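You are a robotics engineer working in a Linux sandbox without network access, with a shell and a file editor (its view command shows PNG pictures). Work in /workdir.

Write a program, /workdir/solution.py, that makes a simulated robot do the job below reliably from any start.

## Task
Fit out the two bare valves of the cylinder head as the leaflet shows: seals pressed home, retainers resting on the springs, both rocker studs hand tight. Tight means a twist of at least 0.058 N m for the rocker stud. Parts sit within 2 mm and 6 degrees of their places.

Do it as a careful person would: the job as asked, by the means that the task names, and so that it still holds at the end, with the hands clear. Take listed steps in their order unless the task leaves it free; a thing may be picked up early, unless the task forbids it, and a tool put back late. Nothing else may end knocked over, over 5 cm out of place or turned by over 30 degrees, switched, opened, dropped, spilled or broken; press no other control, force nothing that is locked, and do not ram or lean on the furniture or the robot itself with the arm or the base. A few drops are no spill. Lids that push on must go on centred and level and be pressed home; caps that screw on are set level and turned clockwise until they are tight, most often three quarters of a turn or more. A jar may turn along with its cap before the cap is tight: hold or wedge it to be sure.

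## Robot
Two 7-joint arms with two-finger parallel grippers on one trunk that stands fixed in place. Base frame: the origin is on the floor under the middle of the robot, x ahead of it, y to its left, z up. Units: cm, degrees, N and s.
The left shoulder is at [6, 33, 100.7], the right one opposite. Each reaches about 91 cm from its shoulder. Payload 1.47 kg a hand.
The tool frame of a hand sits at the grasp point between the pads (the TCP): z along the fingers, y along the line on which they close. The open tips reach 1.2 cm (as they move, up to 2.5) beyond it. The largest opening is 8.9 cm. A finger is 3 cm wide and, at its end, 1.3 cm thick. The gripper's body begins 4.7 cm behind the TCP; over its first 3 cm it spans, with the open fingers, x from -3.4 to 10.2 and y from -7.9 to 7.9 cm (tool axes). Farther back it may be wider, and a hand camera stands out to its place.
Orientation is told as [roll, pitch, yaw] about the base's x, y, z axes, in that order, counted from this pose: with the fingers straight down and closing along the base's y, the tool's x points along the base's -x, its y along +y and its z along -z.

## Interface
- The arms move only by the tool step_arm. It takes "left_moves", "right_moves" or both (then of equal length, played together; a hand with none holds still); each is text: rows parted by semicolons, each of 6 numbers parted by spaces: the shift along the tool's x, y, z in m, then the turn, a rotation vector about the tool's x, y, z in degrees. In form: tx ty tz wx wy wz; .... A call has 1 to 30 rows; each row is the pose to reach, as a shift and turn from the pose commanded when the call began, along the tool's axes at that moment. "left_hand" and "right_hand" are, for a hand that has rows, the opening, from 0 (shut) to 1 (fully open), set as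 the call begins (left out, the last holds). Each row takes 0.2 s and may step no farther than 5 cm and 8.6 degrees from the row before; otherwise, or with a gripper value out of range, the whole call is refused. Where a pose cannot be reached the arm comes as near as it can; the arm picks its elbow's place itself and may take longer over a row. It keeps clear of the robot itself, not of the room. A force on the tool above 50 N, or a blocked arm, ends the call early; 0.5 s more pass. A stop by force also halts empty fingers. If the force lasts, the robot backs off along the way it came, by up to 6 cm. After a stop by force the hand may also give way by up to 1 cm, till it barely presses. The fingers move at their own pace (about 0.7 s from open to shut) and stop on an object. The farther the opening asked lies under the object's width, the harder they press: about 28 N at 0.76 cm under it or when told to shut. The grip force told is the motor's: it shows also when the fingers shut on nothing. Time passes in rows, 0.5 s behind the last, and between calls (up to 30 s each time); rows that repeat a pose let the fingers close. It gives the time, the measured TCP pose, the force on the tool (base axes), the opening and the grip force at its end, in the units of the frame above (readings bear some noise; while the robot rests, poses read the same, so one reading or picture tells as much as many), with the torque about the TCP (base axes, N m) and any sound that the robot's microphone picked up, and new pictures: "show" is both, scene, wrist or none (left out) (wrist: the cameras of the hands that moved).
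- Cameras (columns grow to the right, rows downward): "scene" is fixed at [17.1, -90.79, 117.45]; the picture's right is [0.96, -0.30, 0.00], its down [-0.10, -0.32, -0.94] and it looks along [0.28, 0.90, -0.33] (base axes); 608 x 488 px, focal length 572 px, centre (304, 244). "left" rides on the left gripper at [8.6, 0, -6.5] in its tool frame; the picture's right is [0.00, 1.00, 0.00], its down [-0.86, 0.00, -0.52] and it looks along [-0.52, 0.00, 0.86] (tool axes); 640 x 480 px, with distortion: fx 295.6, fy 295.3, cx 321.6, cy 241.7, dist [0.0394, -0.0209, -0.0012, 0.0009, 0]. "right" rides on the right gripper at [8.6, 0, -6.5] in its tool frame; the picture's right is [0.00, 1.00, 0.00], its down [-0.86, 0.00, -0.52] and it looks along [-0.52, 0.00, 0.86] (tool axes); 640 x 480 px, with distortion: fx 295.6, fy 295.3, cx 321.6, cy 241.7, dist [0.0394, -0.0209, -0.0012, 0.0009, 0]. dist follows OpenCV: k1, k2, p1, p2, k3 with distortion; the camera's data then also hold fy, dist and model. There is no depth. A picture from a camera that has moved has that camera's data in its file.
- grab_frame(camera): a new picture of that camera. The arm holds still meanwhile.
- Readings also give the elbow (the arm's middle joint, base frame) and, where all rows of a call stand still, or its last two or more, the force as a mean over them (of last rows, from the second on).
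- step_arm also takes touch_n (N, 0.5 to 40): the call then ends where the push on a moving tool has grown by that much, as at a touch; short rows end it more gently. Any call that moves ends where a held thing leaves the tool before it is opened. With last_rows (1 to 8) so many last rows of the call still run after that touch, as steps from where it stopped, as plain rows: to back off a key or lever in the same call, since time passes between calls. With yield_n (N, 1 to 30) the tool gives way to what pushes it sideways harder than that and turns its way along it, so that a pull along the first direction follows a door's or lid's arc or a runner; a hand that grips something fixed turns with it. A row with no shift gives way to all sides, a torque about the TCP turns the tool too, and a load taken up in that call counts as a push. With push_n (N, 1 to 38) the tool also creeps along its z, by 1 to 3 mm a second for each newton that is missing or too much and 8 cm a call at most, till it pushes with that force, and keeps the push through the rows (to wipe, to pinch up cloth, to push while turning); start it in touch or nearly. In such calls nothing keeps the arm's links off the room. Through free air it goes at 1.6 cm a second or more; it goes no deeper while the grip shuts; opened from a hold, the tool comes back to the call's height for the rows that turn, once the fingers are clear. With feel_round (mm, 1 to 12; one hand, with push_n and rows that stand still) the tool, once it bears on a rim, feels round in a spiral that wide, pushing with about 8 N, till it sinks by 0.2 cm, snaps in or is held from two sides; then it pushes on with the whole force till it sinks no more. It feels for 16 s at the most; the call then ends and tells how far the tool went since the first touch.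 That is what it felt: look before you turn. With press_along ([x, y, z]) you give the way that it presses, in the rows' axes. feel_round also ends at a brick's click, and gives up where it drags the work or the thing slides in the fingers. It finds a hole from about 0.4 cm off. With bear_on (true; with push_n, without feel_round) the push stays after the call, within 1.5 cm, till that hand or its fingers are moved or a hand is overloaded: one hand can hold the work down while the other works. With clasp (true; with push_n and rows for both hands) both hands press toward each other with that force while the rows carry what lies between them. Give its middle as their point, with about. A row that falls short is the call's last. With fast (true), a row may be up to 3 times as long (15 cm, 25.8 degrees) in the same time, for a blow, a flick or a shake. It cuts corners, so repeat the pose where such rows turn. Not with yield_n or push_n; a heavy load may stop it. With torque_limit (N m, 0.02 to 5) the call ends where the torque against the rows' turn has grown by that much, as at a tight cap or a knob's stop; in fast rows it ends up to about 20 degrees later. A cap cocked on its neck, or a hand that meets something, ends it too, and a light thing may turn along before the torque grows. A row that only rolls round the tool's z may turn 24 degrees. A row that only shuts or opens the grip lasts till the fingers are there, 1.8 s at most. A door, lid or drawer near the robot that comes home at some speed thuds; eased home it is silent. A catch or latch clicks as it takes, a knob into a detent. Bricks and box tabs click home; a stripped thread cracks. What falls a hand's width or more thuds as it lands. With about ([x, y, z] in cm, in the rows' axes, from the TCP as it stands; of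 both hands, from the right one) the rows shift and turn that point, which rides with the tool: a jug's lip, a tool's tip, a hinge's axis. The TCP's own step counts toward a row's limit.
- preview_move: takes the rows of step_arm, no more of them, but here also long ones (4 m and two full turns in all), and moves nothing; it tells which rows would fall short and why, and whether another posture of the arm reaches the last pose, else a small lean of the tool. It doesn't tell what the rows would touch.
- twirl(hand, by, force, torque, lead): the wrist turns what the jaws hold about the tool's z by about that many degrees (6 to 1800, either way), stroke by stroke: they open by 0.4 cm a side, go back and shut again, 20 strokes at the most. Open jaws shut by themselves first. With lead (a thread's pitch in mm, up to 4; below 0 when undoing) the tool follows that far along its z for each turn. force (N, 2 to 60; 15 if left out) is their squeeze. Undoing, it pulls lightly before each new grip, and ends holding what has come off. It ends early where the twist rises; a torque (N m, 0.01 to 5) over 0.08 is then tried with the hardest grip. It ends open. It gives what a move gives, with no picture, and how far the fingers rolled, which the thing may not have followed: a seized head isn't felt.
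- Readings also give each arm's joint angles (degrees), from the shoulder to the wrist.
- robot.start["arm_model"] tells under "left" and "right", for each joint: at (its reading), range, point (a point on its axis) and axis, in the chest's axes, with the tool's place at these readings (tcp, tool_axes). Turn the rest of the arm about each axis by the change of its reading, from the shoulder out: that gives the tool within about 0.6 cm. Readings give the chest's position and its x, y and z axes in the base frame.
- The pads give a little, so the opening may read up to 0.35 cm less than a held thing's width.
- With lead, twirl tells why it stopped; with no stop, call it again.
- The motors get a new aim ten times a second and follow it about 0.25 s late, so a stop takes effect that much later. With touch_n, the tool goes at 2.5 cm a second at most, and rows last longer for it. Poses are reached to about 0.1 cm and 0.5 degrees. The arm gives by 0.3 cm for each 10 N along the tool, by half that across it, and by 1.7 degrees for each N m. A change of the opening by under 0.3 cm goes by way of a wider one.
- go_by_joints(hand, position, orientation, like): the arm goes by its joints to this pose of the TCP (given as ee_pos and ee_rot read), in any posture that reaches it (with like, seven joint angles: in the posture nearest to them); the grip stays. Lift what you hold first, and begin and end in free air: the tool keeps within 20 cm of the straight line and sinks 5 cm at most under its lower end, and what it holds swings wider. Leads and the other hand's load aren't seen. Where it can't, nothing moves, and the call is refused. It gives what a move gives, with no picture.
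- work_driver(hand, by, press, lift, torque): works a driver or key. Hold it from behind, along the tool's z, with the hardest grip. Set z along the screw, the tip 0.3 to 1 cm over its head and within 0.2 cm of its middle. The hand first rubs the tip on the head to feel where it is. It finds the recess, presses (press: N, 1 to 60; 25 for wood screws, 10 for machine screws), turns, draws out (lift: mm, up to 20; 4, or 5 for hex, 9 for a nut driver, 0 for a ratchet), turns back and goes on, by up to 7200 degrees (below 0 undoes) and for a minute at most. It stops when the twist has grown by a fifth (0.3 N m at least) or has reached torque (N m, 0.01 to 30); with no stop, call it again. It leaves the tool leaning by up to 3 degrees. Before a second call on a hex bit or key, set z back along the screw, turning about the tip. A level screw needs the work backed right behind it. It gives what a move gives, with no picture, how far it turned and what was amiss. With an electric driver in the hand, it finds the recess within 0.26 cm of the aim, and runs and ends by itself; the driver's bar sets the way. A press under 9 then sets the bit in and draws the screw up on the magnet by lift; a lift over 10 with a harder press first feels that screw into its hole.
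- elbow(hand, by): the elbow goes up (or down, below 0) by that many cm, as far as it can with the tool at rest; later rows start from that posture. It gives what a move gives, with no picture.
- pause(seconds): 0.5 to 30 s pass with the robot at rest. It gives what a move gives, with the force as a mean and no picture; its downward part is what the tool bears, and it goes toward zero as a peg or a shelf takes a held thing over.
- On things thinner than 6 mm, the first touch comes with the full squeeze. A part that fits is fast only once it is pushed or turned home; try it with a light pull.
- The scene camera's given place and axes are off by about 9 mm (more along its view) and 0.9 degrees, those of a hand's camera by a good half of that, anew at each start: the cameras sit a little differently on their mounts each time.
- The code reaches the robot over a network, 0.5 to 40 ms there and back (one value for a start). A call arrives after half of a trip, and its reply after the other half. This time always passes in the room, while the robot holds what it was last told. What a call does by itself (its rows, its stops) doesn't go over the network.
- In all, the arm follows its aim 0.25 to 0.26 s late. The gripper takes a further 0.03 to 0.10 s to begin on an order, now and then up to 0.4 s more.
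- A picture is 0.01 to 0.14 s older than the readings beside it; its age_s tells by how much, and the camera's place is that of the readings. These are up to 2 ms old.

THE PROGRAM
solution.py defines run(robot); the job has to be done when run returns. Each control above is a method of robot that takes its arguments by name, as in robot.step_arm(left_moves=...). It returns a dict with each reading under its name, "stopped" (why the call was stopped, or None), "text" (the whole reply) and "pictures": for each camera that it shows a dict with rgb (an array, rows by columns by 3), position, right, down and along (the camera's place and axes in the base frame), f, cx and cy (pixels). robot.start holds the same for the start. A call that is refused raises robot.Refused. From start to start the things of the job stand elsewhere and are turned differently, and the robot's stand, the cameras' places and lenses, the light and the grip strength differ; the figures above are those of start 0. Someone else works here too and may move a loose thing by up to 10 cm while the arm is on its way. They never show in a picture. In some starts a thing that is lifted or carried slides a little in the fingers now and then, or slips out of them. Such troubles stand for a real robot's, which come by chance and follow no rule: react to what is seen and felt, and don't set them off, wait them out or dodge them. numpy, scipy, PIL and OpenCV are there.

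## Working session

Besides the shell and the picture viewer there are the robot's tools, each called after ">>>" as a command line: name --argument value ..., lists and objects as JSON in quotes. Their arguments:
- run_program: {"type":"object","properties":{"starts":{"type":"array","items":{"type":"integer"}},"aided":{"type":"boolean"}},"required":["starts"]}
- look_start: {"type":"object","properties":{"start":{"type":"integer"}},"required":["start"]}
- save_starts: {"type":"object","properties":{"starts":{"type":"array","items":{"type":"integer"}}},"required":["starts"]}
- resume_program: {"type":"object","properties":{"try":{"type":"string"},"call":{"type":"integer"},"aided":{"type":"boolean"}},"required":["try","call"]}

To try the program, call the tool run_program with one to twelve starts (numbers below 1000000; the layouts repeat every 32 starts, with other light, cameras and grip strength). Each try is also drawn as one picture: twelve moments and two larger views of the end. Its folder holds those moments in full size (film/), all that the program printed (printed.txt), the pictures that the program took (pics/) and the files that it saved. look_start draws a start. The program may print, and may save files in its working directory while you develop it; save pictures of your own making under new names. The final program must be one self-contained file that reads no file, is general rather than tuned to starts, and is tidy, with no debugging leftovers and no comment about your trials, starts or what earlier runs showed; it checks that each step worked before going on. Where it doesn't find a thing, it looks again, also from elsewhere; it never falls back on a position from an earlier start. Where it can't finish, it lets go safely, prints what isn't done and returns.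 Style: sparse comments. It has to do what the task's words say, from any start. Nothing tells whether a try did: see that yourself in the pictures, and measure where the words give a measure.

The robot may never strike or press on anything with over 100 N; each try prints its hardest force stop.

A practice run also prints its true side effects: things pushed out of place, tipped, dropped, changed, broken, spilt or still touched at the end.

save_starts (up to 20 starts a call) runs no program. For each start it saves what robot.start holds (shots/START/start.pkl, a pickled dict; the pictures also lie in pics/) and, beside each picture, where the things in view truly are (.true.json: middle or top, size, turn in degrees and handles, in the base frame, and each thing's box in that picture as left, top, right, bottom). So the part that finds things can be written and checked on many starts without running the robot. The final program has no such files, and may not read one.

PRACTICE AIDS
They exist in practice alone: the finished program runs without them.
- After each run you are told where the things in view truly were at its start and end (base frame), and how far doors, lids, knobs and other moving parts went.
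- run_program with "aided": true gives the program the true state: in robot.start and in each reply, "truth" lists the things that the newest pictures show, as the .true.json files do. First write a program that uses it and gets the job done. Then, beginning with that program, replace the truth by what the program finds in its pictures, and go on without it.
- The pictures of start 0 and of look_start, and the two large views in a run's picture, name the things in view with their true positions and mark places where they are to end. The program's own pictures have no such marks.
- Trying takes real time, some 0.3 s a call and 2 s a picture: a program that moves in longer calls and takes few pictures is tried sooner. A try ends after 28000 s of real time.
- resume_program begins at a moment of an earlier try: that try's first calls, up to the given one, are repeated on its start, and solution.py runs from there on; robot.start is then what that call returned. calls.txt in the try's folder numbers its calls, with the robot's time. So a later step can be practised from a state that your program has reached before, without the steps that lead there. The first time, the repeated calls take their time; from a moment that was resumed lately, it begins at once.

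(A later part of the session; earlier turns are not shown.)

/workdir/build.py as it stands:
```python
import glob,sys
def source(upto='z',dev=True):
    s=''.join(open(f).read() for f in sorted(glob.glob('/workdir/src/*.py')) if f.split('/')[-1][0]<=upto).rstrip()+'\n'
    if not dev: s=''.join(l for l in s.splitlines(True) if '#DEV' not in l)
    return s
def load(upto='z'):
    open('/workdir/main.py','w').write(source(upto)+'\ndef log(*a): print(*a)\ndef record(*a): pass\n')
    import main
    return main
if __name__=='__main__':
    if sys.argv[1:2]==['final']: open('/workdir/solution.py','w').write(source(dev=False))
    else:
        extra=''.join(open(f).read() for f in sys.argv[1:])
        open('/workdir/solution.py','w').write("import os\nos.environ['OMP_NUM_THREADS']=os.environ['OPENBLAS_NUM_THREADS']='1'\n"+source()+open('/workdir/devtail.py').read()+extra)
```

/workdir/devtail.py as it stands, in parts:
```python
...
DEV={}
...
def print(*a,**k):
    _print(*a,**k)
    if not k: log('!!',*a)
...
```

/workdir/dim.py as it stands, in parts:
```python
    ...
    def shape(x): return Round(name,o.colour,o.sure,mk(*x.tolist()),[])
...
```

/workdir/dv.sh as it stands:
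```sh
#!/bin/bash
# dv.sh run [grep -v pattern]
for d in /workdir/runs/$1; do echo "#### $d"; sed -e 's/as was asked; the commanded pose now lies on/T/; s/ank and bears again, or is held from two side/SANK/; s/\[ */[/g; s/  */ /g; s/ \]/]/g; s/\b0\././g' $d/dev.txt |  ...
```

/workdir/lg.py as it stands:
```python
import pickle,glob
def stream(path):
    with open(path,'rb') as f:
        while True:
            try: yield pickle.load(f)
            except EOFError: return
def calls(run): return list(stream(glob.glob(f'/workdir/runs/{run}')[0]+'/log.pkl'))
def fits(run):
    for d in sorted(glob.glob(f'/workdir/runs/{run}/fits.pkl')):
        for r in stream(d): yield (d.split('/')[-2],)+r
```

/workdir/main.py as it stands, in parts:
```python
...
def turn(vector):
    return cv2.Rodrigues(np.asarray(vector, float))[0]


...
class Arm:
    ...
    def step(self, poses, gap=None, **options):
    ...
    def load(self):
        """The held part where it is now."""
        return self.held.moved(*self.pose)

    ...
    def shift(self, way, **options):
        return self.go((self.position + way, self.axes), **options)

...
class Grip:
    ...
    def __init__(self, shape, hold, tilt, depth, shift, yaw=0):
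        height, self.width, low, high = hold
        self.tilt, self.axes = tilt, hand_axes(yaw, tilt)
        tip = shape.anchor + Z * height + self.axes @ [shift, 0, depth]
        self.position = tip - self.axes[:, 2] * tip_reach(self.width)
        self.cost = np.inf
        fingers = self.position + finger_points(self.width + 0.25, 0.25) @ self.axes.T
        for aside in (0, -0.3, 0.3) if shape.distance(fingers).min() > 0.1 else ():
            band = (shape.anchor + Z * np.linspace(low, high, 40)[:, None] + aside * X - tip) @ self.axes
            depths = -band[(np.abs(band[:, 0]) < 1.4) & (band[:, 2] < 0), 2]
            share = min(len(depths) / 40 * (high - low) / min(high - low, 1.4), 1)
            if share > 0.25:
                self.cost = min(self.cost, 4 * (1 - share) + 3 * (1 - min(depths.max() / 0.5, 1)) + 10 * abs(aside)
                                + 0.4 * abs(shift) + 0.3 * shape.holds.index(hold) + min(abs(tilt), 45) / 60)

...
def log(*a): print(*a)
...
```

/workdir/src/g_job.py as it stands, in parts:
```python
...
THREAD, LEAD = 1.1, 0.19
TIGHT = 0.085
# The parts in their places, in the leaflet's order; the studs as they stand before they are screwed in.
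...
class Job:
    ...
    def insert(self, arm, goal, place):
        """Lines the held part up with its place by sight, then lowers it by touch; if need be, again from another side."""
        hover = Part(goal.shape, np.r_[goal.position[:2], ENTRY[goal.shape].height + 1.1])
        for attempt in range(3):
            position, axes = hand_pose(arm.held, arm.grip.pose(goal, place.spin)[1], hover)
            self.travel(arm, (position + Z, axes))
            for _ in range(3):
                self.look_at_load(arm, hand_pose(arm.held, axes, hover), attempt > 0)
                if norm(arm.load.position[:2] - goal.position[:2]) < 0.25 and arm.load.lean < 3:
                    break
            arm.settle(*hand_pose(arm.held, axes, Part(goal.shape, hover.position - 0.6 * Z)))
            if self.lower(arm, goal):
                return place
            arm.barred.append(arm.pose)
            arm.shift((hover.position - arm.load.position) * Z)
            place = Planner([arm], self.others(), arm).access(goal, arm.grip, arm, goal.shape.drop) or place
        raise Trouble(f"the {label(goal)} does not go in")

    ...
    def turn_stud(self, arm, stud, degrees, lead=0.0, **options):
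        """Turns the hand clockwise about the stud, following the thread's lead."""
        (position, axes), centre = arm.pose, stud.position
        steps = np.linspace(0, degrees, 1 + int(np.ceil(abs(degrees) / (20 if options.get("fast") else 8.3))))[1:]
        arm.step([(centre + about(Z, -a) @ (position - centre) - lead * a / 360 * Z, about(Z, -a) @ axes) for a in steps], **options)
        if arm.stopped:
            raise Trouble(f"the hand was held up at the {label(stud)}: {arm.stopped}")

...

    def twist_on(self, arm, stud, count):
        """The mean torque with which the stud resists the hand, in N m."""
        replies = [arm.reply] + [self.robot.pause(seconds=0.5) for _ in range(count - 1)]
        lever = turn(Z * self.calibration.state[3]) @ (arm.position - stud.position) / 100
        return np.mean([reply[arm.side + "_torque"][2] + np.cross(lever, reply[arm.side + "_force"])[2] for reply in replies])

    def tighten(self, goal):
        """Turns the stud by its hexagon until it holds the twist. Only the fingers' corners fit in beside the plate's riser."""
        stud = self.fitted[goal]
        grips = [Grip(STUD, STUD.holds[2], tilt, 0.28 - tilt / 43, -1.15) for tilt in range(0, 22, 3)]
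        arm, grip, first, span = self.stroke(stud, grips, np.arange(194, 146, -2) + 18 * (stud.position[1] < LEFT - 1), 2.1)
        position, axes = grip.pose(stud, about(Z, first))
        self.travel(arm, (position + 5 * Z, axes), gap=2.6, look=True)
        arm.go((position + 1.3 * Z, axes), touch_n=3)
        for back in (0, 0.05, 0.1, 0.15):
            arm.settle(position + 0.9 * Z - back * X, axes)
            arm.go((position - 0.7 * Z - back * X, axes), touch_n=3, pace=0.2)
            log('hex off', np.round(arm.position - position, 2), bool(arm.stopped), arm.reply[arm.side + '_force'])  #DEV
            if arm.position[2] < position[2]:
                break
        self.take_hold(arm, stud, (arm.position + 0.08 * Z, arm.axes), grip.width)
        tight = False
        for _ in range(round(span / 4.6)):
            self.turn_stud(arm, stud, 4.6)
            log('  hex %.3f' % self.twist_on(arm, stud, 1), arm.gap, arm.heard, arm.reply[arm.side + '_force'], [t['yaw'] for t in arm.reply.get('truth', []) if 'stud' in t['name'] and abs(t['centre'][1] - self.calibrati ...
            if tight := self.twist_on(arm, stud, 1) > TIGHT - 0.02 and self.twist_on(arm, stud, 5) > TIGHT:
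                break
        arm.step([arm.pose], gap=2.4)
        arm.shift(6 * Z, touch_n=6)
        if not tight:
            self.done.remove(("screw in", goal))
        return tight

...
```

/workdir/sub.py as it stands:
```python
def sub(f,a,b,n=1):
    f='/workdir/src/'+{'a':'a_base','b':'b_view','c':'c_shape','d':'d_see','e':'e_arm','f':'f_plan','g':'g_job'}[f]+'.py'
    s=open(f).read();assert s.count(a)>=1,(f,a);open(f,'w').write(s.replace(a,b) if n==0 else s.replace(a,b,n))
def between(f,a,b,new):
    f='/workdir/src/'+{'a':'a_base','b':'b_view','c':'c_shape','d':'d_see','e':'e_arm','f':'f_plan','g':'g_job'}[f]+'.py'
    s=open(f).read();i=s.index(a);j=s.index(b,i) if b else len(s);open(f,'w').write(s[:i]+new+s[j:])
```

```bash
cd /workdir && ./dv.sh '027_start1[35][82]' 'held|  low|pick off|^ *[0-9]+ +[0-9]+ (pick|grip|placed) ' | cut -c1-150 | awk 'NR>40' | grep -v -E "survey" | head -90
```

```text
301 621 screwed T [-.04 .06 .03] l0
301 621 stroke [('right', 25, 270, 140)]
388 779 screwed T [-.02 -.01 .03] l0
388 779 stroke [('right', 18, 190, 36)]
393 789 hex off [.01 . -.19] True [-.7, .2, 1.0]
396 792 hex .143 2.02 [-3.2, -1.1, .8] [31.0]
401 796 hex .093 2.02 [-.9, -.7, .4] [30.0]
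406 801 hex .088 2.02 [-.9, -.4, .9] [30.0]
411 806 hex .055 1.99 [1.0, 1.2, -.6] [30.0]
412 807 hex .016 1.99 [-1.5, 2.2, .6] [30.0]
413 807 hex -.082 1.88 [.6, 2.8, .2] [30.0]
414 808 hex -.136 1.81 [-1.8, 2.9, .4] [30.0]
415 809 hex -.034 1.75 [-1.6, 1.0, 1.1] [31.0]
417 813 stroke [('right', 25, 265, 125)]
429 837 screwed T [.03 .05 .03] l0
429 837 stroke [('right', 18, 190, 36)]
435 847 hex off [.03 -.1 -.24] True [-.8, -.9, .9]
438 849 hex .143 1.98 [-1.5, .2, -.6] [29.0]
443 854 hex .074 1.98 [-.5, .8, 1.2] [29.0]
448 859 hex .086 1.98 [-.7, 1.3, .3] [29.0]
453 864 hex .064 1.94 [-.8, .4, .8] [29.0]
454 864 hex -.093 1.93 [-.6, .3, -.2] [29.0]
455 865 hex -.034 1.84 [-3.7, 1.8, 1.7] [29.0]
456 866 hex .002 1.78 [-3.3, 1.3, .9] [29.0]
457 866 hex .128 1.77 [-1.8, 1.6, .8] [29.0]
463 874 stroke [('right', 9, 212, 34)]
469 884 hex off [.04 .11 -.36] True [-1.3, -.1, -.4]
472 887 hex .136 1.99 [.4, -1.8, 1.7] [52.0]
477 892 hex .171 1.99 [1.0, -1.8, 1.1] [49.0]
482 896 hex .107 1.99 [.5, -3.2, 1.0] [49.0]
487 901 hex .105 1.99 [-.6, -1.9, -.3] [48.0]
492 906 hex .094 1.95 [.0, -3.6, -.1] [48.0]
497 911 hex .047 1.91 [-1.4, -2.5, 1.0] [48.0]
498 912 hex -.008 1.89 [-4.3, -2.6, 2.4] [48.0]
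500 916 stroke [('right', 18, 265, 135)]
512 939 screwed T [-.05 -.02 .03] l0
512 939 stroke [('right', 9, 212, 34)]
516 946 hex off [-.03 .08 -.47] False [.5, .2, 2.5]
519 949 hex .153 1.96 [.1, -.9, 3.2] [48.0]
524 954 hex .139 1.98 [.2, -.5, 2.3] [47.0]
529 958 hex .142 1.98 [1.1, -1.8, 3.2] [46.0]
535 966 plan == seal [-24.3 28.9 -10.4] right b12 e0.4/-1.1 c2.8(1.1,.9,.8) t11 gap1.3 way2 
546 988 low [-.09 -.02 4.56] [-.5, .2, -.6] T [-.1 -.05 4.61] l1
548 991 low [-.05 -.02 2.7] T [5.4, 2.3, -2.9] T [. -.05 2.71] l1
549 995 low [-.06 .03 -.07] SANK snap [.6, .2, -.3] T [-.01 .05 .01] l0
551 997 plan == seal [-12.8 -9.7 -10.4] right b25 e0.8/-1.0 c4.0(2.0,1.0,.9) t25 gap1.3 way2 
559 1012 SLID 1.07 [.06 . .08] 6
560 1014 SLID 1.10 [.03 -. -.02] 1
562 1015 low [-.01 -.01 4.54] [.2, .7, -.6] T [-. -.01 4.61] l4
566 1021 low [.03 .03 .53] T [-.9, -.3, -.6] T [-. -.01 .61] l1
569 1024 plan == spring [-23.6 -10. -8.7] right b6 e3.4/-.1 c0.8(.1,.0,.6) t5 gap1.3 way2 
578 1040 low [-.11 .1 5.35] [-.1, -.1, -1.4] T [-.02 .15 5.44] l1
580 1044 low [.04 .08 -.07] T [.3, -.1, .8] T [.09 .04 .04] l0
582 1046 plan == spring [-26.1 -2.1 -8.7] right b-6 e3.4/.1 c1.2(.1,.0,1.0) t5 gap1.3 way2 
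591 1063 SLID .85 [.11 -.13 -.13] 2
592 1064 low [.03 .01 5.47] [-.9, .1, -.1] T [-.09 .18 5.59] l2
595 1070 low [.01 -.01 -.13] T [.5, .1, .2] T [-.08 .08 -.01] l0
597 1072 plan == retainer [-17.4 -11.5 -9.1] right b12 e0.4/-.1 c1.2(.2,.7,.3) t12 gap1.3 way2 
608 1090 low [.04 .04 1.04] [.3, -.4, .1] T [.1 .15 1.11] l3
610 1092 low [.01 .04 .12] T [-.3, -.9, 1.4] T [.1 .05 .21] l3
612 1094 plan == retainer [-17. -4.9 -8.5] right b6 e0.4/-.0 c0.7(.1,.1,.4) t5 gap1.3 way2 
623 1110 low [-.05 -.01 1.14] [-.4, -.9, -.3] T [-. .09 1.26] l3
625 1112 low [-.02 -.07 -.02] T [1.1, -.4, .1] T [-. .09 .06] l3
630 1120 end real 1446 cpu 107
#### /workdir/runs/027_start152
 21 64 felt True 84.26 84.15
 22 66 plan == shim [-17. 26. -8.6] left b0 e-.4/.0 c1.0(.0,.3,.7) t0 gap1.3 way2 
 33 82 low [-.02 .06 5.79] [.0, -.6, .9] T [-. -.06 5.84] l4
 35 86 low [.09 -.11 1.75] T [.1, .4, -.2] T [.1 -.16 1.84] l14
 36 91 low [-.01 -.01 .51] SANK [.6, -.1, 1.4] T [-. .04 .64] l21
 38 93 plan == guide plate [-16.7 -23.8 -8.2] left b6 e0.6/1.6 c0.9(.1,.5,.3) t6 gap1.3 way2 
 45 105 !! the guide plate slipped from the fingers
 61 145 plan == guide plate [-12.2 -21.4 -11.] right b32 e1.2/2.6 c3.2(.9,1.5,.8) t32 gap1.3 way5 
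 71 177 low [-.03 .06 .76] [-.7, .0, -.9] T [-. .01 .81] l1
 73 179 low [.07 -.04 -.05] T [.6, -.6, .4] T [.1 .01 .01] l1
 75 182 plan == seat [-17. 16.6 -8.2] left b0 e0.3/.0 c2.3(1.1,.2,.7) t0 gap1.3 way2 
 87 207 low [-.1 -.07 5.48] [.2, -.6, -1.8] T [-.1 -.06 5.46] l2
 89 211 low [.03 .05 -.06] T [-.6, .9, 1.0] T [.1 .04 -.04] l1
 91 213 plan == seat [-17. 21.2 -8.2] left b0 e0.3/.0 c2.0(1.1,.2,.7) t0 gap1.3 way2 
102 232 low [.04 .07 5.69] [-.1, 1.1, .0] T [. -.02 5.71] l2
104 236 low [-.01 .07 -.03] T [.6, -.2, .1] T [. .08 .01] l0
106 238 plan == stud [-19.8 -30. -8.3] left b0 e4.5/.0 c0.0(.0,.0,.0) t0 gap1.3 way2 
115 254 low [.04 -.02 .93] [-.3, .9, -.3] T [.1 -.03 1.03] l1
117 256 low [.01 .06 -.06] T [.1, -.7, .7] T [.01 .07 .03] l0
118 268 low [-.05 .05 -.05] SANK [-.7, .0, .4] T [-.04 .05 .03] l0
120 270 plan == stud [-13.1 9.3 -8.3] left b0 e4.5/.0 c0.2(.0,.2,.0) t0 gap1.3 way2 
130 284 low [.12 -.04 .89] [-.7, -.3, .3] T [.11 -.11 .93] l0
132 286 low [.05 .04 .05] T [.1, .1, .8] T [.01 -.01 .03] l0
133 293 low [.09 -.01 .05] SANK [.3, -.5, .1] T [.05 -.03 .03] l0
135 295 stroke [('left', 0, 245, 165)]
```

```bash
cd /workdir && cat > ty.py <<'E'
import pickle,sys,glob,numpy as np
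for d in sorted(glob.glob('runs/'+sys.argv[1])):
    L=[]
    with open(d+'/log.pkl','rb') as f:
        try:
            while True: L.append(pickle.load(f))
        except EOFError: pass
    hexn=[int(l.split()[0]) for l in open(d+'/dev.txt') if 'hex' in l]
    if not hexn: continue
    print(d);prev=None;out=[]
    for n,name,kw,o in L:
        if not hexn[0]-16<=n<=hexn[-1]+12 or 'truth' not in o: continue
        s=sorted([t for t in o['truth'] if 'stud' in t['name']],key=lambda t:-t['centre'][1])
        cur=[t['yaw'] for t in s]
        if cur!=prev: out.append('%d%s:%s'%(n,'h' if n in hexn else '',','.join('%.0f'%c for c in cur)))
        prev=cur
    print(' '.join(out))
E
python3 ty.py '027_*'; ./dv.sh '027_start152' 'held|  low|pick off|^ *[0-9]+ +[0-9]+ (pick|grip|placed) ' | cut -c1-150 | awk 'NR>33'; python3 - <<'E'
import pickle
f=open('/workdir/runs/027_start122/log.pkl','rb')
for _ in range(310): r=pickle.load(f)
print([t for t in r[3]['truth'] if 'stud' in t['name']])
E
```

```text
runs/027_start122
282:130,-14 284:130,-130 290:130,-131 301h:126,-131 302:125,-131 312h:125,-130 314:125,-131 315h:125,-135 320h:125,-139 325h:125,-143 326:125,-144
runs/027_start129
282:1,-118 285:1,126 286:1,125 301h:-1,125 302:-2,125 314h:-2,121 319h:-2,120
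runs/027_start138
377:33,59 380:33,57 396h:31,57 397:30,57 415h:31,57 421:30,57 438h:29,57 472h:29,52 477h:29,49 487h:29,48 489:30,48 524h:30,47 529h:30,46
runs/027_start152
268:25,135 271:25,17 287h:21,17 309h:21,14 314h:21,11 315:21,10
287 585 hex .173 1.99 [-1.5, -1.5, 2.2] [21.0]
293 593 stroke [('left', 9, 212, 34)]
299 602 hex off [-.02 -.03 -.48] True [-.3, .2, .9]
302 606 hex -.059 1.88 [.6, -2.8, .7] [17.0]
303 606 hex -.031 1.8 [1.1, -2.4, .0] [17.0]
304 607 hex .075 1.76 [.0, -2.5, -.1] [17.0]
309 612 hex .152 1.71 [1.1, -1.9, -.1] [14.0]
314 617 hex .197 1.76 [-1.6, -2.0, 2.2] [11.0]
320 625 plan == seal [-9. -8.6 -10.5] left b32 e0.9/-.4 c8.7(3.5,2.4,.9) t32 gap1.3 way5 
331 648 low [.08 .04 4.76] [-.2, -.5, -.4] T [.1 .04 4.81] l1
333 651 low [.13 .11 3.14] T [-.3, .2, .0] T [.1 .05 3.21] l1
334 656 low [.03 .06 -.05] SANK snap [.4, -.6, .1] T [.01 .04 .01] l0
336 658 plan == seal [-22.1 3.7 -10.5] left b-122 e-.1/.7 c12.6(1.8,2.2,1.5) t57 gap1.3 way2 REST [-24. . -10.]
345 691 SLID .61 [.02 -.04 -.03] 96
347 694 put down [.07 .11 .71] T [.1 .1 .84] l84
349 698 plan == seal [-23.9 .1 -10.3] right b-25 e-.2/-.7 c6.2(1.2,3.1,1.6) t65 gap1.3 way2 
354 717 !! the seal is not where it was
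371 765 survey [1, 5, 11, 13, 4, 6, 5, 5, 13, 13, 3, 4] [60.51 5.97 84.22] seal0.95 ring0.91 ring0.88 iner0.50 iner0.45
371 765 plan == seal [-24.8 2.9 -10.3] right b-32 e-.1/-.7 c6.2(2.0,2.1,1.7) t57 gap1.3 way2 
381 798 SLID 1.08 [.12 -.02 -.13] 6
382 800 SLID 1.06 [.2 -.03 -.13] 0
384 802 low [. .08 4.58] [.1, -.1, .2] T [-.3 .09 4.71] l6
386 804 low [.14 .07 3.13] T [1.5, -1.2, .8] T [-.1 .09 3.21] l6
387 812 low [.32 -.01 .58] SANK [1.0, -1.2, 1.0] T [. -.01 .71] l6
388 813 low [.37 .06 .48] [-5.8, -4.3, 13.8] T [.01 .09 .61] l0
393 825 SLID 1.15 [. -. -.23] 91
395 828 put down [-.06 .04 -.36] T [-.1 . .04] l90
415 872 survey [4, 6, 14, 15, 5, 5, 2, 3, 9, 14, 3, 5] [60.52 5.97 84.21] seal0.91 ring0.93 ring0.91 iner0.46 iner0.46
415 872 plan == seal [-24. .1 -10.3] right b58 e0.6/-.0 c11.7(4.2,1.3,2.3) t32 gap1.3 way2 
431 915 low [.08 -.06 4.67] [-.2, -.5, .0] T [-. -.01 4.61] l3
434 920 low [.05 -.05 .02] T snap [.4, .9, .9] T [-. -.02 .01] l0
436 922 plan == spring [-22.4 -16.3 -8.7] left b0 e3.4/.0 c0.5(.0,.0,.1) t0 gap1.3 way2 
447 942 !! the spring slipped from the fingers
464 981 survey [5, 2, 13, 10, 2, 1, 1, 2, 12, 14, 3, 3] [60.52 5.97 84.21] ring0.92 ring0.85 iner0.50 iner0.46
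464 981 plan == spring [-22.4 10.2 -8.7] left b0 e3.4/.0 c0.5(.0,.0,.1) t0 gap1.3 way2 
480 1017 low [.05 .06 5.3] [1.0, .3, -.9] T [.11 .06 5.44] l1
483 1022 low [.03 -.11 -.12] T [.3, 1.1, .0] T [.02 -.06 .04] l0
485 1024 plan == spring [-21.6 -16.9 -8.6] left b0 e3.4/.0 c0.4(.0,.0,.3) t0 gap1.3 way2 
498 1044 low [.02 .09 5.52] [1.0, .5, -1.5] T [-.01 .08 5.59] l1
500 1049 low [-.05 .01 -.06] T [-.2, -.3, .3] T [-.01 -.02 -.01] l0
502 1051 plan == retainer [-17. -4.9 -8.4] left b0 e0.4/.0 c0.4(.0,.1,.3) t0 gap1.3 way2 
512 1069 low [-.04 .04 1.09] [-.7, .4, -.6] T [-.1 .04 1.11] l2
514 1072 low [-.05 -.02 .13] T [-.2, -.3, 1.0] T [-. .05 .11] l2
516 1074 plan == retainer [-16.5 -15.1 -9.1] left b0 e0.4/.0 c0.7(.0,.4,.3) t0 gap1.3 way2 
526 1088 low [.06 -.03 1.19] [.3, -.7, -.3] T [-. -.01 1.16] l1
528 1090 low [-.01 -. .02] T [-.6, -.7, .7] T [-. -.01 .06] l1
534 1098 end real 1393 cpu 131
[{'name': 'rocker stud', 'centre': [65.1, -10.8, 88.2], 'size': [2.0, 1.7, 5.9], 'yaw': -131.0, 'tilt': 0, 'foot_top_z': [85.3, 91.2]}, {'name': 'rocker stud', 'centre': [65.1, -6.0, 88.2], 'size': [2.0, 1.7, 5.9], 'yaw': 125.0, 'tilt': 0, 'foot_top_z': [85.3, 91.2]}]
```

```bash
cd /workdir && cat > ty2.py <<'E'
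import pickle,sys,glob,numpy as np
for d in sorted(glob.glob('runs/'+sys.argv[1])):
    L=[]
    with open(d+'/log.pkl','rb') as f:
        try:
            while True: L.append(pickle.load(f))
        except EOFError: pass
    hexn=[int(l.split()[0]) for l in open(d+'/dev.txt') if '  hex' in l]
    if not hexn: continue
    print(d)
    for n in hexn:
        kw=L[n-1][2];side='left' if 'left_moves' in kw else 'right';row=[]
        k=n-1
        while k==n-1 or L[k][1]=='pause':
            o=L[k][3];st=[t for t in o['truth'] if 'stud' in t['name']];p=np.array(o[side+'_ee_pos'])
            t=min(st,key=lambda t:abs(t['centre'][1]-p[1]));lever=(p-t['centre'])/100
            row.append(o[side+'_torque'][2]+np.cross(lever,o[side+'_force'])[2]);k+=1
        print(n,np.round(row,2),o[side+'_finger_gap'],t['yaw'],np.round(lever*100,1))
E
python3 ty2.py '027_*' | sed 's/  */ /g; s/0\././g'
```

```text
runs/027_start122
301 [.22 .12 .1 .14 .1 ] 1.89 125.0 [-1.6 .1 1.1]
315 [.09 .07 .05 .08 .04] 1.94 -135.0 [-1.3 -.7 .9]
320 [.14 .07 .08 .03 .06] 1.94 -139.0 [-1.4 -.5 .9]
325 [.28 .11 .09 .16 .07] 1.94 -144.0 [-1.4 -.5 .8]
runs/027_start129
301 [.18 .09 .11 .1 .11] 1.74 -2.0 [-1.6 .1 1. ]
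314 [.08 .06 .07 .05 .04] 2.0 121.0 [-1.4 -.5 .9]
319 [.12 .03 .04 .06 .07] 2.0 12.0 [-1.2 -.4 1. ]
324 [.14 .11 .07 .06 .04] 1.97 12.0 [-1.3 -.5 .9]
runs/027_start138
396 [.15 .03 .07 .05 .05] 2.02 3.0 [-2. -.2 1.1]
401 [.09 .06 .06 .03 .02] 2.02 3.0 [-1.8 . 1. ]
406 [ .09 -.02 -.01 -.03 .01] 2.02 3.0 [-1.7 . 1.1]
411 [.06] 1.99 3.0 [-1.8 .2 1. ]
412 [.01] 1.99 3.0 [-1.8 .3 1. ]
413 [-.08] 1.88 3.0 [-1.8 .6 1.2]
414 [-.14] 1.81 3.0 [-1.7 .7 1. ]
415 [-.03] 1.75 31.0 [-1.6 .7 1. ]
438 [ .14 -. .08 .03 .1 ] 1.98 29.0 [-2.1 -.2 .9]
443 [.07 .07 .05 .05 .02] 1.98 29.0 [-1.9 -.2 1. ]
448 [.08 .05 .04 .03 .05] 1.98 29.0 [-1.9 . 1. ]
453 [.06] 1.94 29.0 [-2. .3 1. ]
454 [-.09] 1.93 29.0 [-2. .3 1. ]
455 [-.04] 1.84 29.0 [-2. .6 .9]
456 [.] 1.78 29.0 [-1.9 .8 1.1]
457 [.13 .1 .15 .15 .11] 1.77 29.0 [-1.8 .9 1.1]
472 [.14 .03 .1 .03 .03] 1.99 52.0 [-1.3 -.7 .8]
477 [.17 .08 .07 .05 .05] 1.99 49.0 [-1.4 -.5 .9]
482 [.1 .06 .04 .02 .08] 1.99 49.0 [-1.3 -.5 1. ]
487 [.11 .04 .03 .09 .09] 1.99 48.0 [-1.4 -.3 1. ]
492 [.09 .02 .1 .02 .03] 1.95 48.0 [-1.4 -.1 .9]
497 [.05] 1.91 48.0 [-1.6 -.1 .9]
498 [-.01] 1.89 48.0 [-1.6 . .9]
519 [.15 .03 .1 .05 .04] 1.96 48.0 [-1.3 -.7 .9]
524 [.14 .05 .07 .07 .08] 1.98 47.0 [-1.6 -.6 .9]
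529 [.14 .1 .06 .09 .07] 1.98 46.0 [-1.5 -.4 1. ]
runs/027_start152
287 [.17 .14 .11 .05 .02] 1.99 21.0 [-1.6 -.1 1. ]
302 [-.06] 1.88 17.0 [-1.4 -.7 1. ]
303 [-.03] 1.8 17.0 [-1.2 -.6 .9]
304 [.07 .06 .03 .05 .03] 1.76 17.0 [-1.3 -.5 .9]
309 [.15 .07 .06 .02 .05] 1.71 14.0 [-1.4 -.3 .9]
314 [.2 .09 .07 .13 .06] 1.76 1.0 [-1.7 -.2 .9]
```

```bash
cd /workdir && cat j8.py; python3 j8.py 027_start152:384:393 | cut -c1-260
```

```text
import sys
from lg import *
import numpy as np
for spec in sys.argv[1:]:
    r,a,b=spec.split(':')
    print(r)
    for n,name,kw,o in calls(r):
        if int(a)<=n<=int(b):
            side='left' if 'left_moves' in kw or kw.get('hand')=='left' else 'right'
            rows=kw.get(side+'_moves','').split(';')
            f=lambda v,k=1:' '.join(('%.'+str(k)+'f')%x for x in v)
            if name=='preview_move': print(n,'preview',o['text'][:140]); continue
            last=np.array(rows[-1].split(),float)*[100,100,100,1,1,1] if rows[0] else []
            print(n,side[0],len(rows),'>',f(last),{k:v for k,v in kw.items() if 'moves' not in k and k not in('show','press_along')} or '','|',f(o[side+'_ee_pos'],2),'|',f(o[side+'_ee_rot'],0),'| j',f(o[side+'_joint angles'],0),'| F',f(o[side+'_force']),'g',o[side+'_finger_gap'],str(o.get('stopped') or '')[11:75],o.get('heard') or '')
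027_start152
384 r 1 > 0.1 0.1 0.1 0.1 0.3 0.2 {'touch_n': 3} | 58.20 9.59 91.75 | -0 -37 -10 | j 52 30 -7 94 -42 42 -95 | F 0.1 -0.1 0.2 g 1.73  
385 r 4 > 3.1 -0.0 4.1 0.0 -0.0 0.0 {'touch_n': 3} | 58.36 9.84 90.29 | -0 -38 -10 | j 52 32 -8 94 -43 41 -94 | F 0.8 -0.7 -0.1 g 1.73 row 2 (right hand): the force on the tool changed by as much as  
386 r 3 > 2.4 -0.1 2.9 -0.3 0.2 -0.1 {'touch_n': 3} | 58.22 9.69 90.36 | -0 -38 -10 | j 52 32 -7 94 -43 41 -94 | F 1.5 -1.2 0.8 g 1.73 row 1 (right hand): the force on the tool changed by as much as  
387 r 2 > 0.0 0.0 0.0 0.0 0.0 0.0 {'push_n': 6, 'feel_round': 3} | 58.45 9.60 87.67 | -0 -38 -10 | j 52 34 -8 94 -45 39 -90 | F 1.0 -1.2 1.0 g 1.73 row 2 (right hand): it sank and bears again, or is held from two 
388 r 1 > 0.7 0.0 0.9 0.0 -0.0 -0.0 {'touch_n': 16} | 58.56 9.66 87.70 | 0 -39 -10 | j 53 34 -9 94 -46 38 -89 | F -5.8 -4.3 13.8 g 1.73  
389 r 2 > -3.0 0.0 -3.7 -0.0 -0.0 0.0  | 58.32 9.72 86.89 | -0 -38 -10 | j 53 34 -8 95 -46 38 -89 | F 0.3 0.6 1.3 g 1.73 row 1 (right hand): the force on the tool passed its limit at 50 
390 r 2 > -4.3 -0.0 -5.5 0.0 -0.0 0.0 {'touch_n': 8} | 58.24 9.39 94.22 | -0 -38 -10 | j 52 28 -6 93 -42 45 -96 | F -0.7 -0.4 0.0 g 1.73  
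391 r 21 > 18.4 -5.0 -3.1 -1.9 -28.7 151.3  | 41.57 7.65 85.30 | 39 31 -160 | j 88 33 -26 104 -38 63 78 | F -0.4 0.0 -0.4 g 1.73  
392 r 8 > -8.2 -2.6 1.1 -6.7 1.9 51.3  | 35.80 7.07 78.76 | -0 52 135 | j 98 44 -31 103 -28 66 133 | F -0.5 -0.2 -0.2 g 1.73  
393 r 2 > -0.4 0.2 0.4 -0.1 0.2 0.0  | 35.46 6.78 78.28 | 0 52 135 | j 98 44 -31 104 -28 65 133 | F -0.4 0.4 0.1 g 1.73  
```

```bash
cd /workdir && ./dv.sh '027_start138' | awk '$1>=63 && $1<=152' | cut -c1-150; ./dv.sh '027_start129' | awk '$1>=109 && $1<=114' | cut -c1-150;  python3 j8.py 027_start129:110:116 | cut -c1-200
```

```text
 63 127 placed guide plate h7 s0.61 d [.04 -.09 -.] at [4.64 5.5 2.19] l0.1 ERR [.04 . -.] l0
 63 127 plan == seat [-17. 16.6 -8.2] right b6 e-.1/-.0 c3.5(2.0,.2,1.3) t5 gap1.3 way2 
 65 136 pick seat h2 s1.20 d [. .01 .] at [-16.98 16.59 -8.59] l5.4 ERR [.01 .02 -.] l0
 68 141 pick off [-.02 -.04 -.02] False
 69 142 grip 2.70/3.28 23.1 [-3.9, .1, 4.5]
 71 146 !! the fingers missed the seat
 91 187 placed shim h2 s1.33 d [. .05 -.01] at [. 8. -.01] l0.1 ERR [. . -.05] l0
 91 187 placed guide plate h2 s0.81 d [-.12 -.07 -.] at [4.49 5.51 2.2] l0.2 ERR [-.12 .01 -.] l0
 91 187 survey [2, 5, 14, 12, 2, 3, 1, 2, 9, 10, 2, 2] [70.5 -14. 84.18] seal1.05 seal1.02 seat1.23 seat1.23 ring1.00 ring0.91 stud0.81 stud0.79 iner0
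 91 187 plan == seat [-16.9 16.6 -8.2] right b6 e-.1/-.0 c3.8(2.0,.2,1.3) t5 gap1.3 way2 
 97 221 pick seat h1 s1.16 d [-.06 -.01 .] at [-16.95 16.59 -8.63] l1.5 ERR [-.06 -.01 -.04] l0
 99 225 pick off [-.02 .04 -.07] False
100 226 grip 3.21/3.28 22.7 [-1.4, .1, -.1]
103 231 held seat h4 s1.13 d [-.05 -.04 .04] at [-.1 7.9 6.43] l1.3 ERR [-.09 -.1 -.08] l4
105 233 low [-.08 .09 5.52] [.2, .4, .5] T [. .14 5.56] l3
108 238 low [-.07 .04 .19] T [1.3, -2.6, .7] T [. .04 .26] l3
110 240 placed seat h5 s1.23 d [.04 .03 -.05] at [.03 7.98 .1] l0.8 ERR [.04 -.02 -.01] l0
110 240 plan == seat [-17. 21.2 -8.2] right b0 e0.3/.5 c2.4(1.3,.2,.9) t0 gap1.3 way2 
113 249 pick seat h2 s1.14 d [.01 -.05 .01] at [-17. 21.13 -8.61] l3.8 ERR [.02 -.06 -.02] l0
115 253 pick off [-.06 -.05 .01] False
116 254 grip 2.13/2.02 22.6 [.6, .2, -.9]
119 256 !! the seat slipped from the fingers
137 297 placed seat h7 s1.22 d [-.03 .02 -.09] at [-.02 7.98 .06] l1.7 ERR [-.03 -.03 -.05] l0
137 297 placed guide plate h7 s0.81 d [-.05 -.08 -.] at [4.55 5.5 2.2] l0.1 ERR [-.05 . -.] l0
137 297 survey [7, 4, 12, 12, 6, 2, 7, 4, 15, 12, 3, 4] [70.49 -14. 84.18] seal1.03 seal1.02 seat0.96 ring1.01 ring0.94 stud0.92 stud0.83 iner0.53 ine
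137 297 plan == seat [-12.8 19.7 -10.] left b52 e1.5/-1.1 c10.1(4.3,1.1,1.7) t20 gap1.3 way2 REST [-24. 8. -11.]
140 324 pick seat h2 s1.05 d [-.1 -. .] at [-13.1 19.71 -10.39] l27.1 ERR [-.02 .01 -.04] l33
143 328 pick off [-.04 .09 .03] False
144 329 grip 2.08/2.02 22.9 [-.8, -.7, .8]
147 333 held seat h0 s1.38 d [.04 -.02 -.] at [-23.96 7.92 -9.23] l1.3 ERR [-.06 -.08 -.14] l6
149 336 put down [-.03 .02 -.14] T [. -. .01] l0
151 340 plan == seat [-24. 8. -10.8] right b0 e0.3/.5 c3.0(1.3,.5,.9) t0 gap1.3 way2 
152 348 unwind left [99.0, 2.5, -146.4, 105.8, 1.3, 76.3, 48.7]
109 226 placed stud h4 s0.44 d [-.01 .02 .03] at [4.59 7.96 2.18] l0.2 ERR [-.01 -.03 .] l0
109 226 plan == stud [-11.3 -23.2 -8.3] left b0 e4.5/.0 c1.1(.0,1.1,.0) t0 gap1.3 way2 
111 230 pick stud h1 s0.81 d [.01 .02 .] at [-11.28 -23.22 -11.2] l0.3 ERR [.02 -.01 .02] l0
113 234 pick off [.01 .15 2.6] True
114 236 !! the fingers met something on their way to the stud
027_start129
110 preview every row is in reach
111 l 16 > 19.1 29.1 12.7 0.1 0.0 109.6 {'left_hand': 0.24269662921348314} | 39.31 -17.19 85.89 | -0 0 10 | j 50 32 7 92 -4 56 -110 | F 0.2 -0.1 1.4 g 2.13  
112 l 2 > 0.1 0.1 4.7 -0.2 0.1 0.3 {'touch_n': 3} | 39.19 -16.94 82.50 | -0 0 10 | j 50 34 8 94 -5 52 -110 | F -0.5 0.6 0.6 g 2.13 row 2 (left hand): the force on the tool changed by as much as w 
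113 l 1 > -0.0 -0.2 1.3 -0.1 0.1 -0.2 {'touch_n': 3} | 39.21 -16.92 82.51 | -0 0 10 | j 50 34 8 94 -5 52 -110 | F -1.9 0.7 1.7 g 2.13 row 1 (left hand): the force on the tool changed by as much as w 
114 l 1 > 0.0 -0.2 -3.4 -0.1 0.1 -0.2 {'touch_n': 6} | 39.21 -17.27 86.06 | -0 0 10 | j 50 32 8 92 -5 57 -111 | F -0.1 -0.6 -0.2 g 2.13  
115 l 1 > 0.0 0.0 0.0 0.0 0.0 0.0 {'left_hand': 0.29550561797752806} | 39.16 -17.17 85.89 | -0 0 10 | j 50 32 8 92 -5 57 -111 | F -0.6 0.3 -0.3 g 2.61  
116 l 2 > 0.0 -0.0 -7.0 0.0 0.0 0.0 {'touch_n': 8} | 38.90 -17.38 92.97 | -0 0 10 | j 49 28 10 86 -4 66 -111 | F -0.2 0.6 0.0 g 2.61  
```

```bash
cd /workdir && python3 - <<'E'
from sub import *
sub('f',"+ 0.4 * abs(shift) + 0.3 * shape.holds.index(hold) + min(abs(tilt), 45) / 60)","+ 0.4 * abs(shift) + 0.3 * shape.holds.index(hold) / min(high - low, 1) + min(abs(tilt), 45) / 60)")
between('g',"    def twist_on(","    def tighten(",'''    def twist_on(self, arm, stud):
        """The torque with which the stud resists the hand, in N m."""
        lever = turn(Z * self.calibration.state[3]) @ (arm.position - stud.position) / 100
        return arm.reply[arm.side + "_torque"][2] + np.cross(lever, arm.reply[arm.side + "_force"])[2]

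''')
between('g',"        tight = False\n","        arm.step([arm.pose], gap=2.4)",'''        twists = [TIGHT]
        for _ in range(round(span / 4.6)):
            self.turn_stud(arm, stud, 4.6)
            twists.append(self.twist_on(arm, stud))
            log('  hex %.3f' % twists[-1], arm.gap, arm.heard, arm.reply[arm.side + '_force'], [t['yaw'] for t in arm.reply.get('truth', []) if 'stud' in t['name'] and abs(t['centre'][1] - self.calibration.state[1] - stud.position[1]) < 1])  #DEV
            if tight := np.mean(twists[-2:]) > TIGHT + TWIST_MARGIN:
                break
''')
sub('g',"TIGHT = 0.085","TIGHT, TWIST_MARGIN = 0.058, 0.045")
sub('g',"""            arm.shift((hover.position - arm.load.position) * Z)
""","""            arm.shift((hover.position - arm.load.position) * Z, touch_n=10)
            if arm.stopped:
                return place
""")
E
grep -n "def tighten" -A32 src/g_job.py | tail -20; python3 build.py
```

```text
503-                break
504-        self.take_hold(arm, stud, (arm.position + 0.08 * Z, arm.axes), grip.width)
505-        twists = [TIGHT]
506-        for _ in range(round(span / 4.6)):
507-            self.turn_stud(arm, stud, 4.6)
508-            twists.append(self.twist_on(arm, stud))
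509-            log('  hex %.3f' % twists[-1], arm.gap, arm.heard, arm.reply[arm.side + '_force'], [t['yaw'] for t in arm.reply.get('truth', []) if 'stud' in t['name'] and abs(t['centre'][1] - self.calibration.state[1] - stud.position[1]) < 1])  #DEV
510-            if tight := np.mean(twists[-2:]) > TIGHT + TWIST_MARGIN:
511-                break
512-        arm.step([arm.pose], gap=2.4)
513-        arm.shift(6 * Z, touch_n=6)
514-        if not tight:
515-            self.done.remove(("screw in", goal))
516-        return tight
517-
518-    # ------------------------------------------------------------ the order of things
519-
520-    def work(self):
521-        """Takes the first step that is open, again and again; after a mishap it looks over the bench anew."""
522-        actions, patience = {"fit": self.fit_in, "screw in": self.screw_in, "tighten": self.tighten}, dict.fromkeys(STEPS, 12)
```

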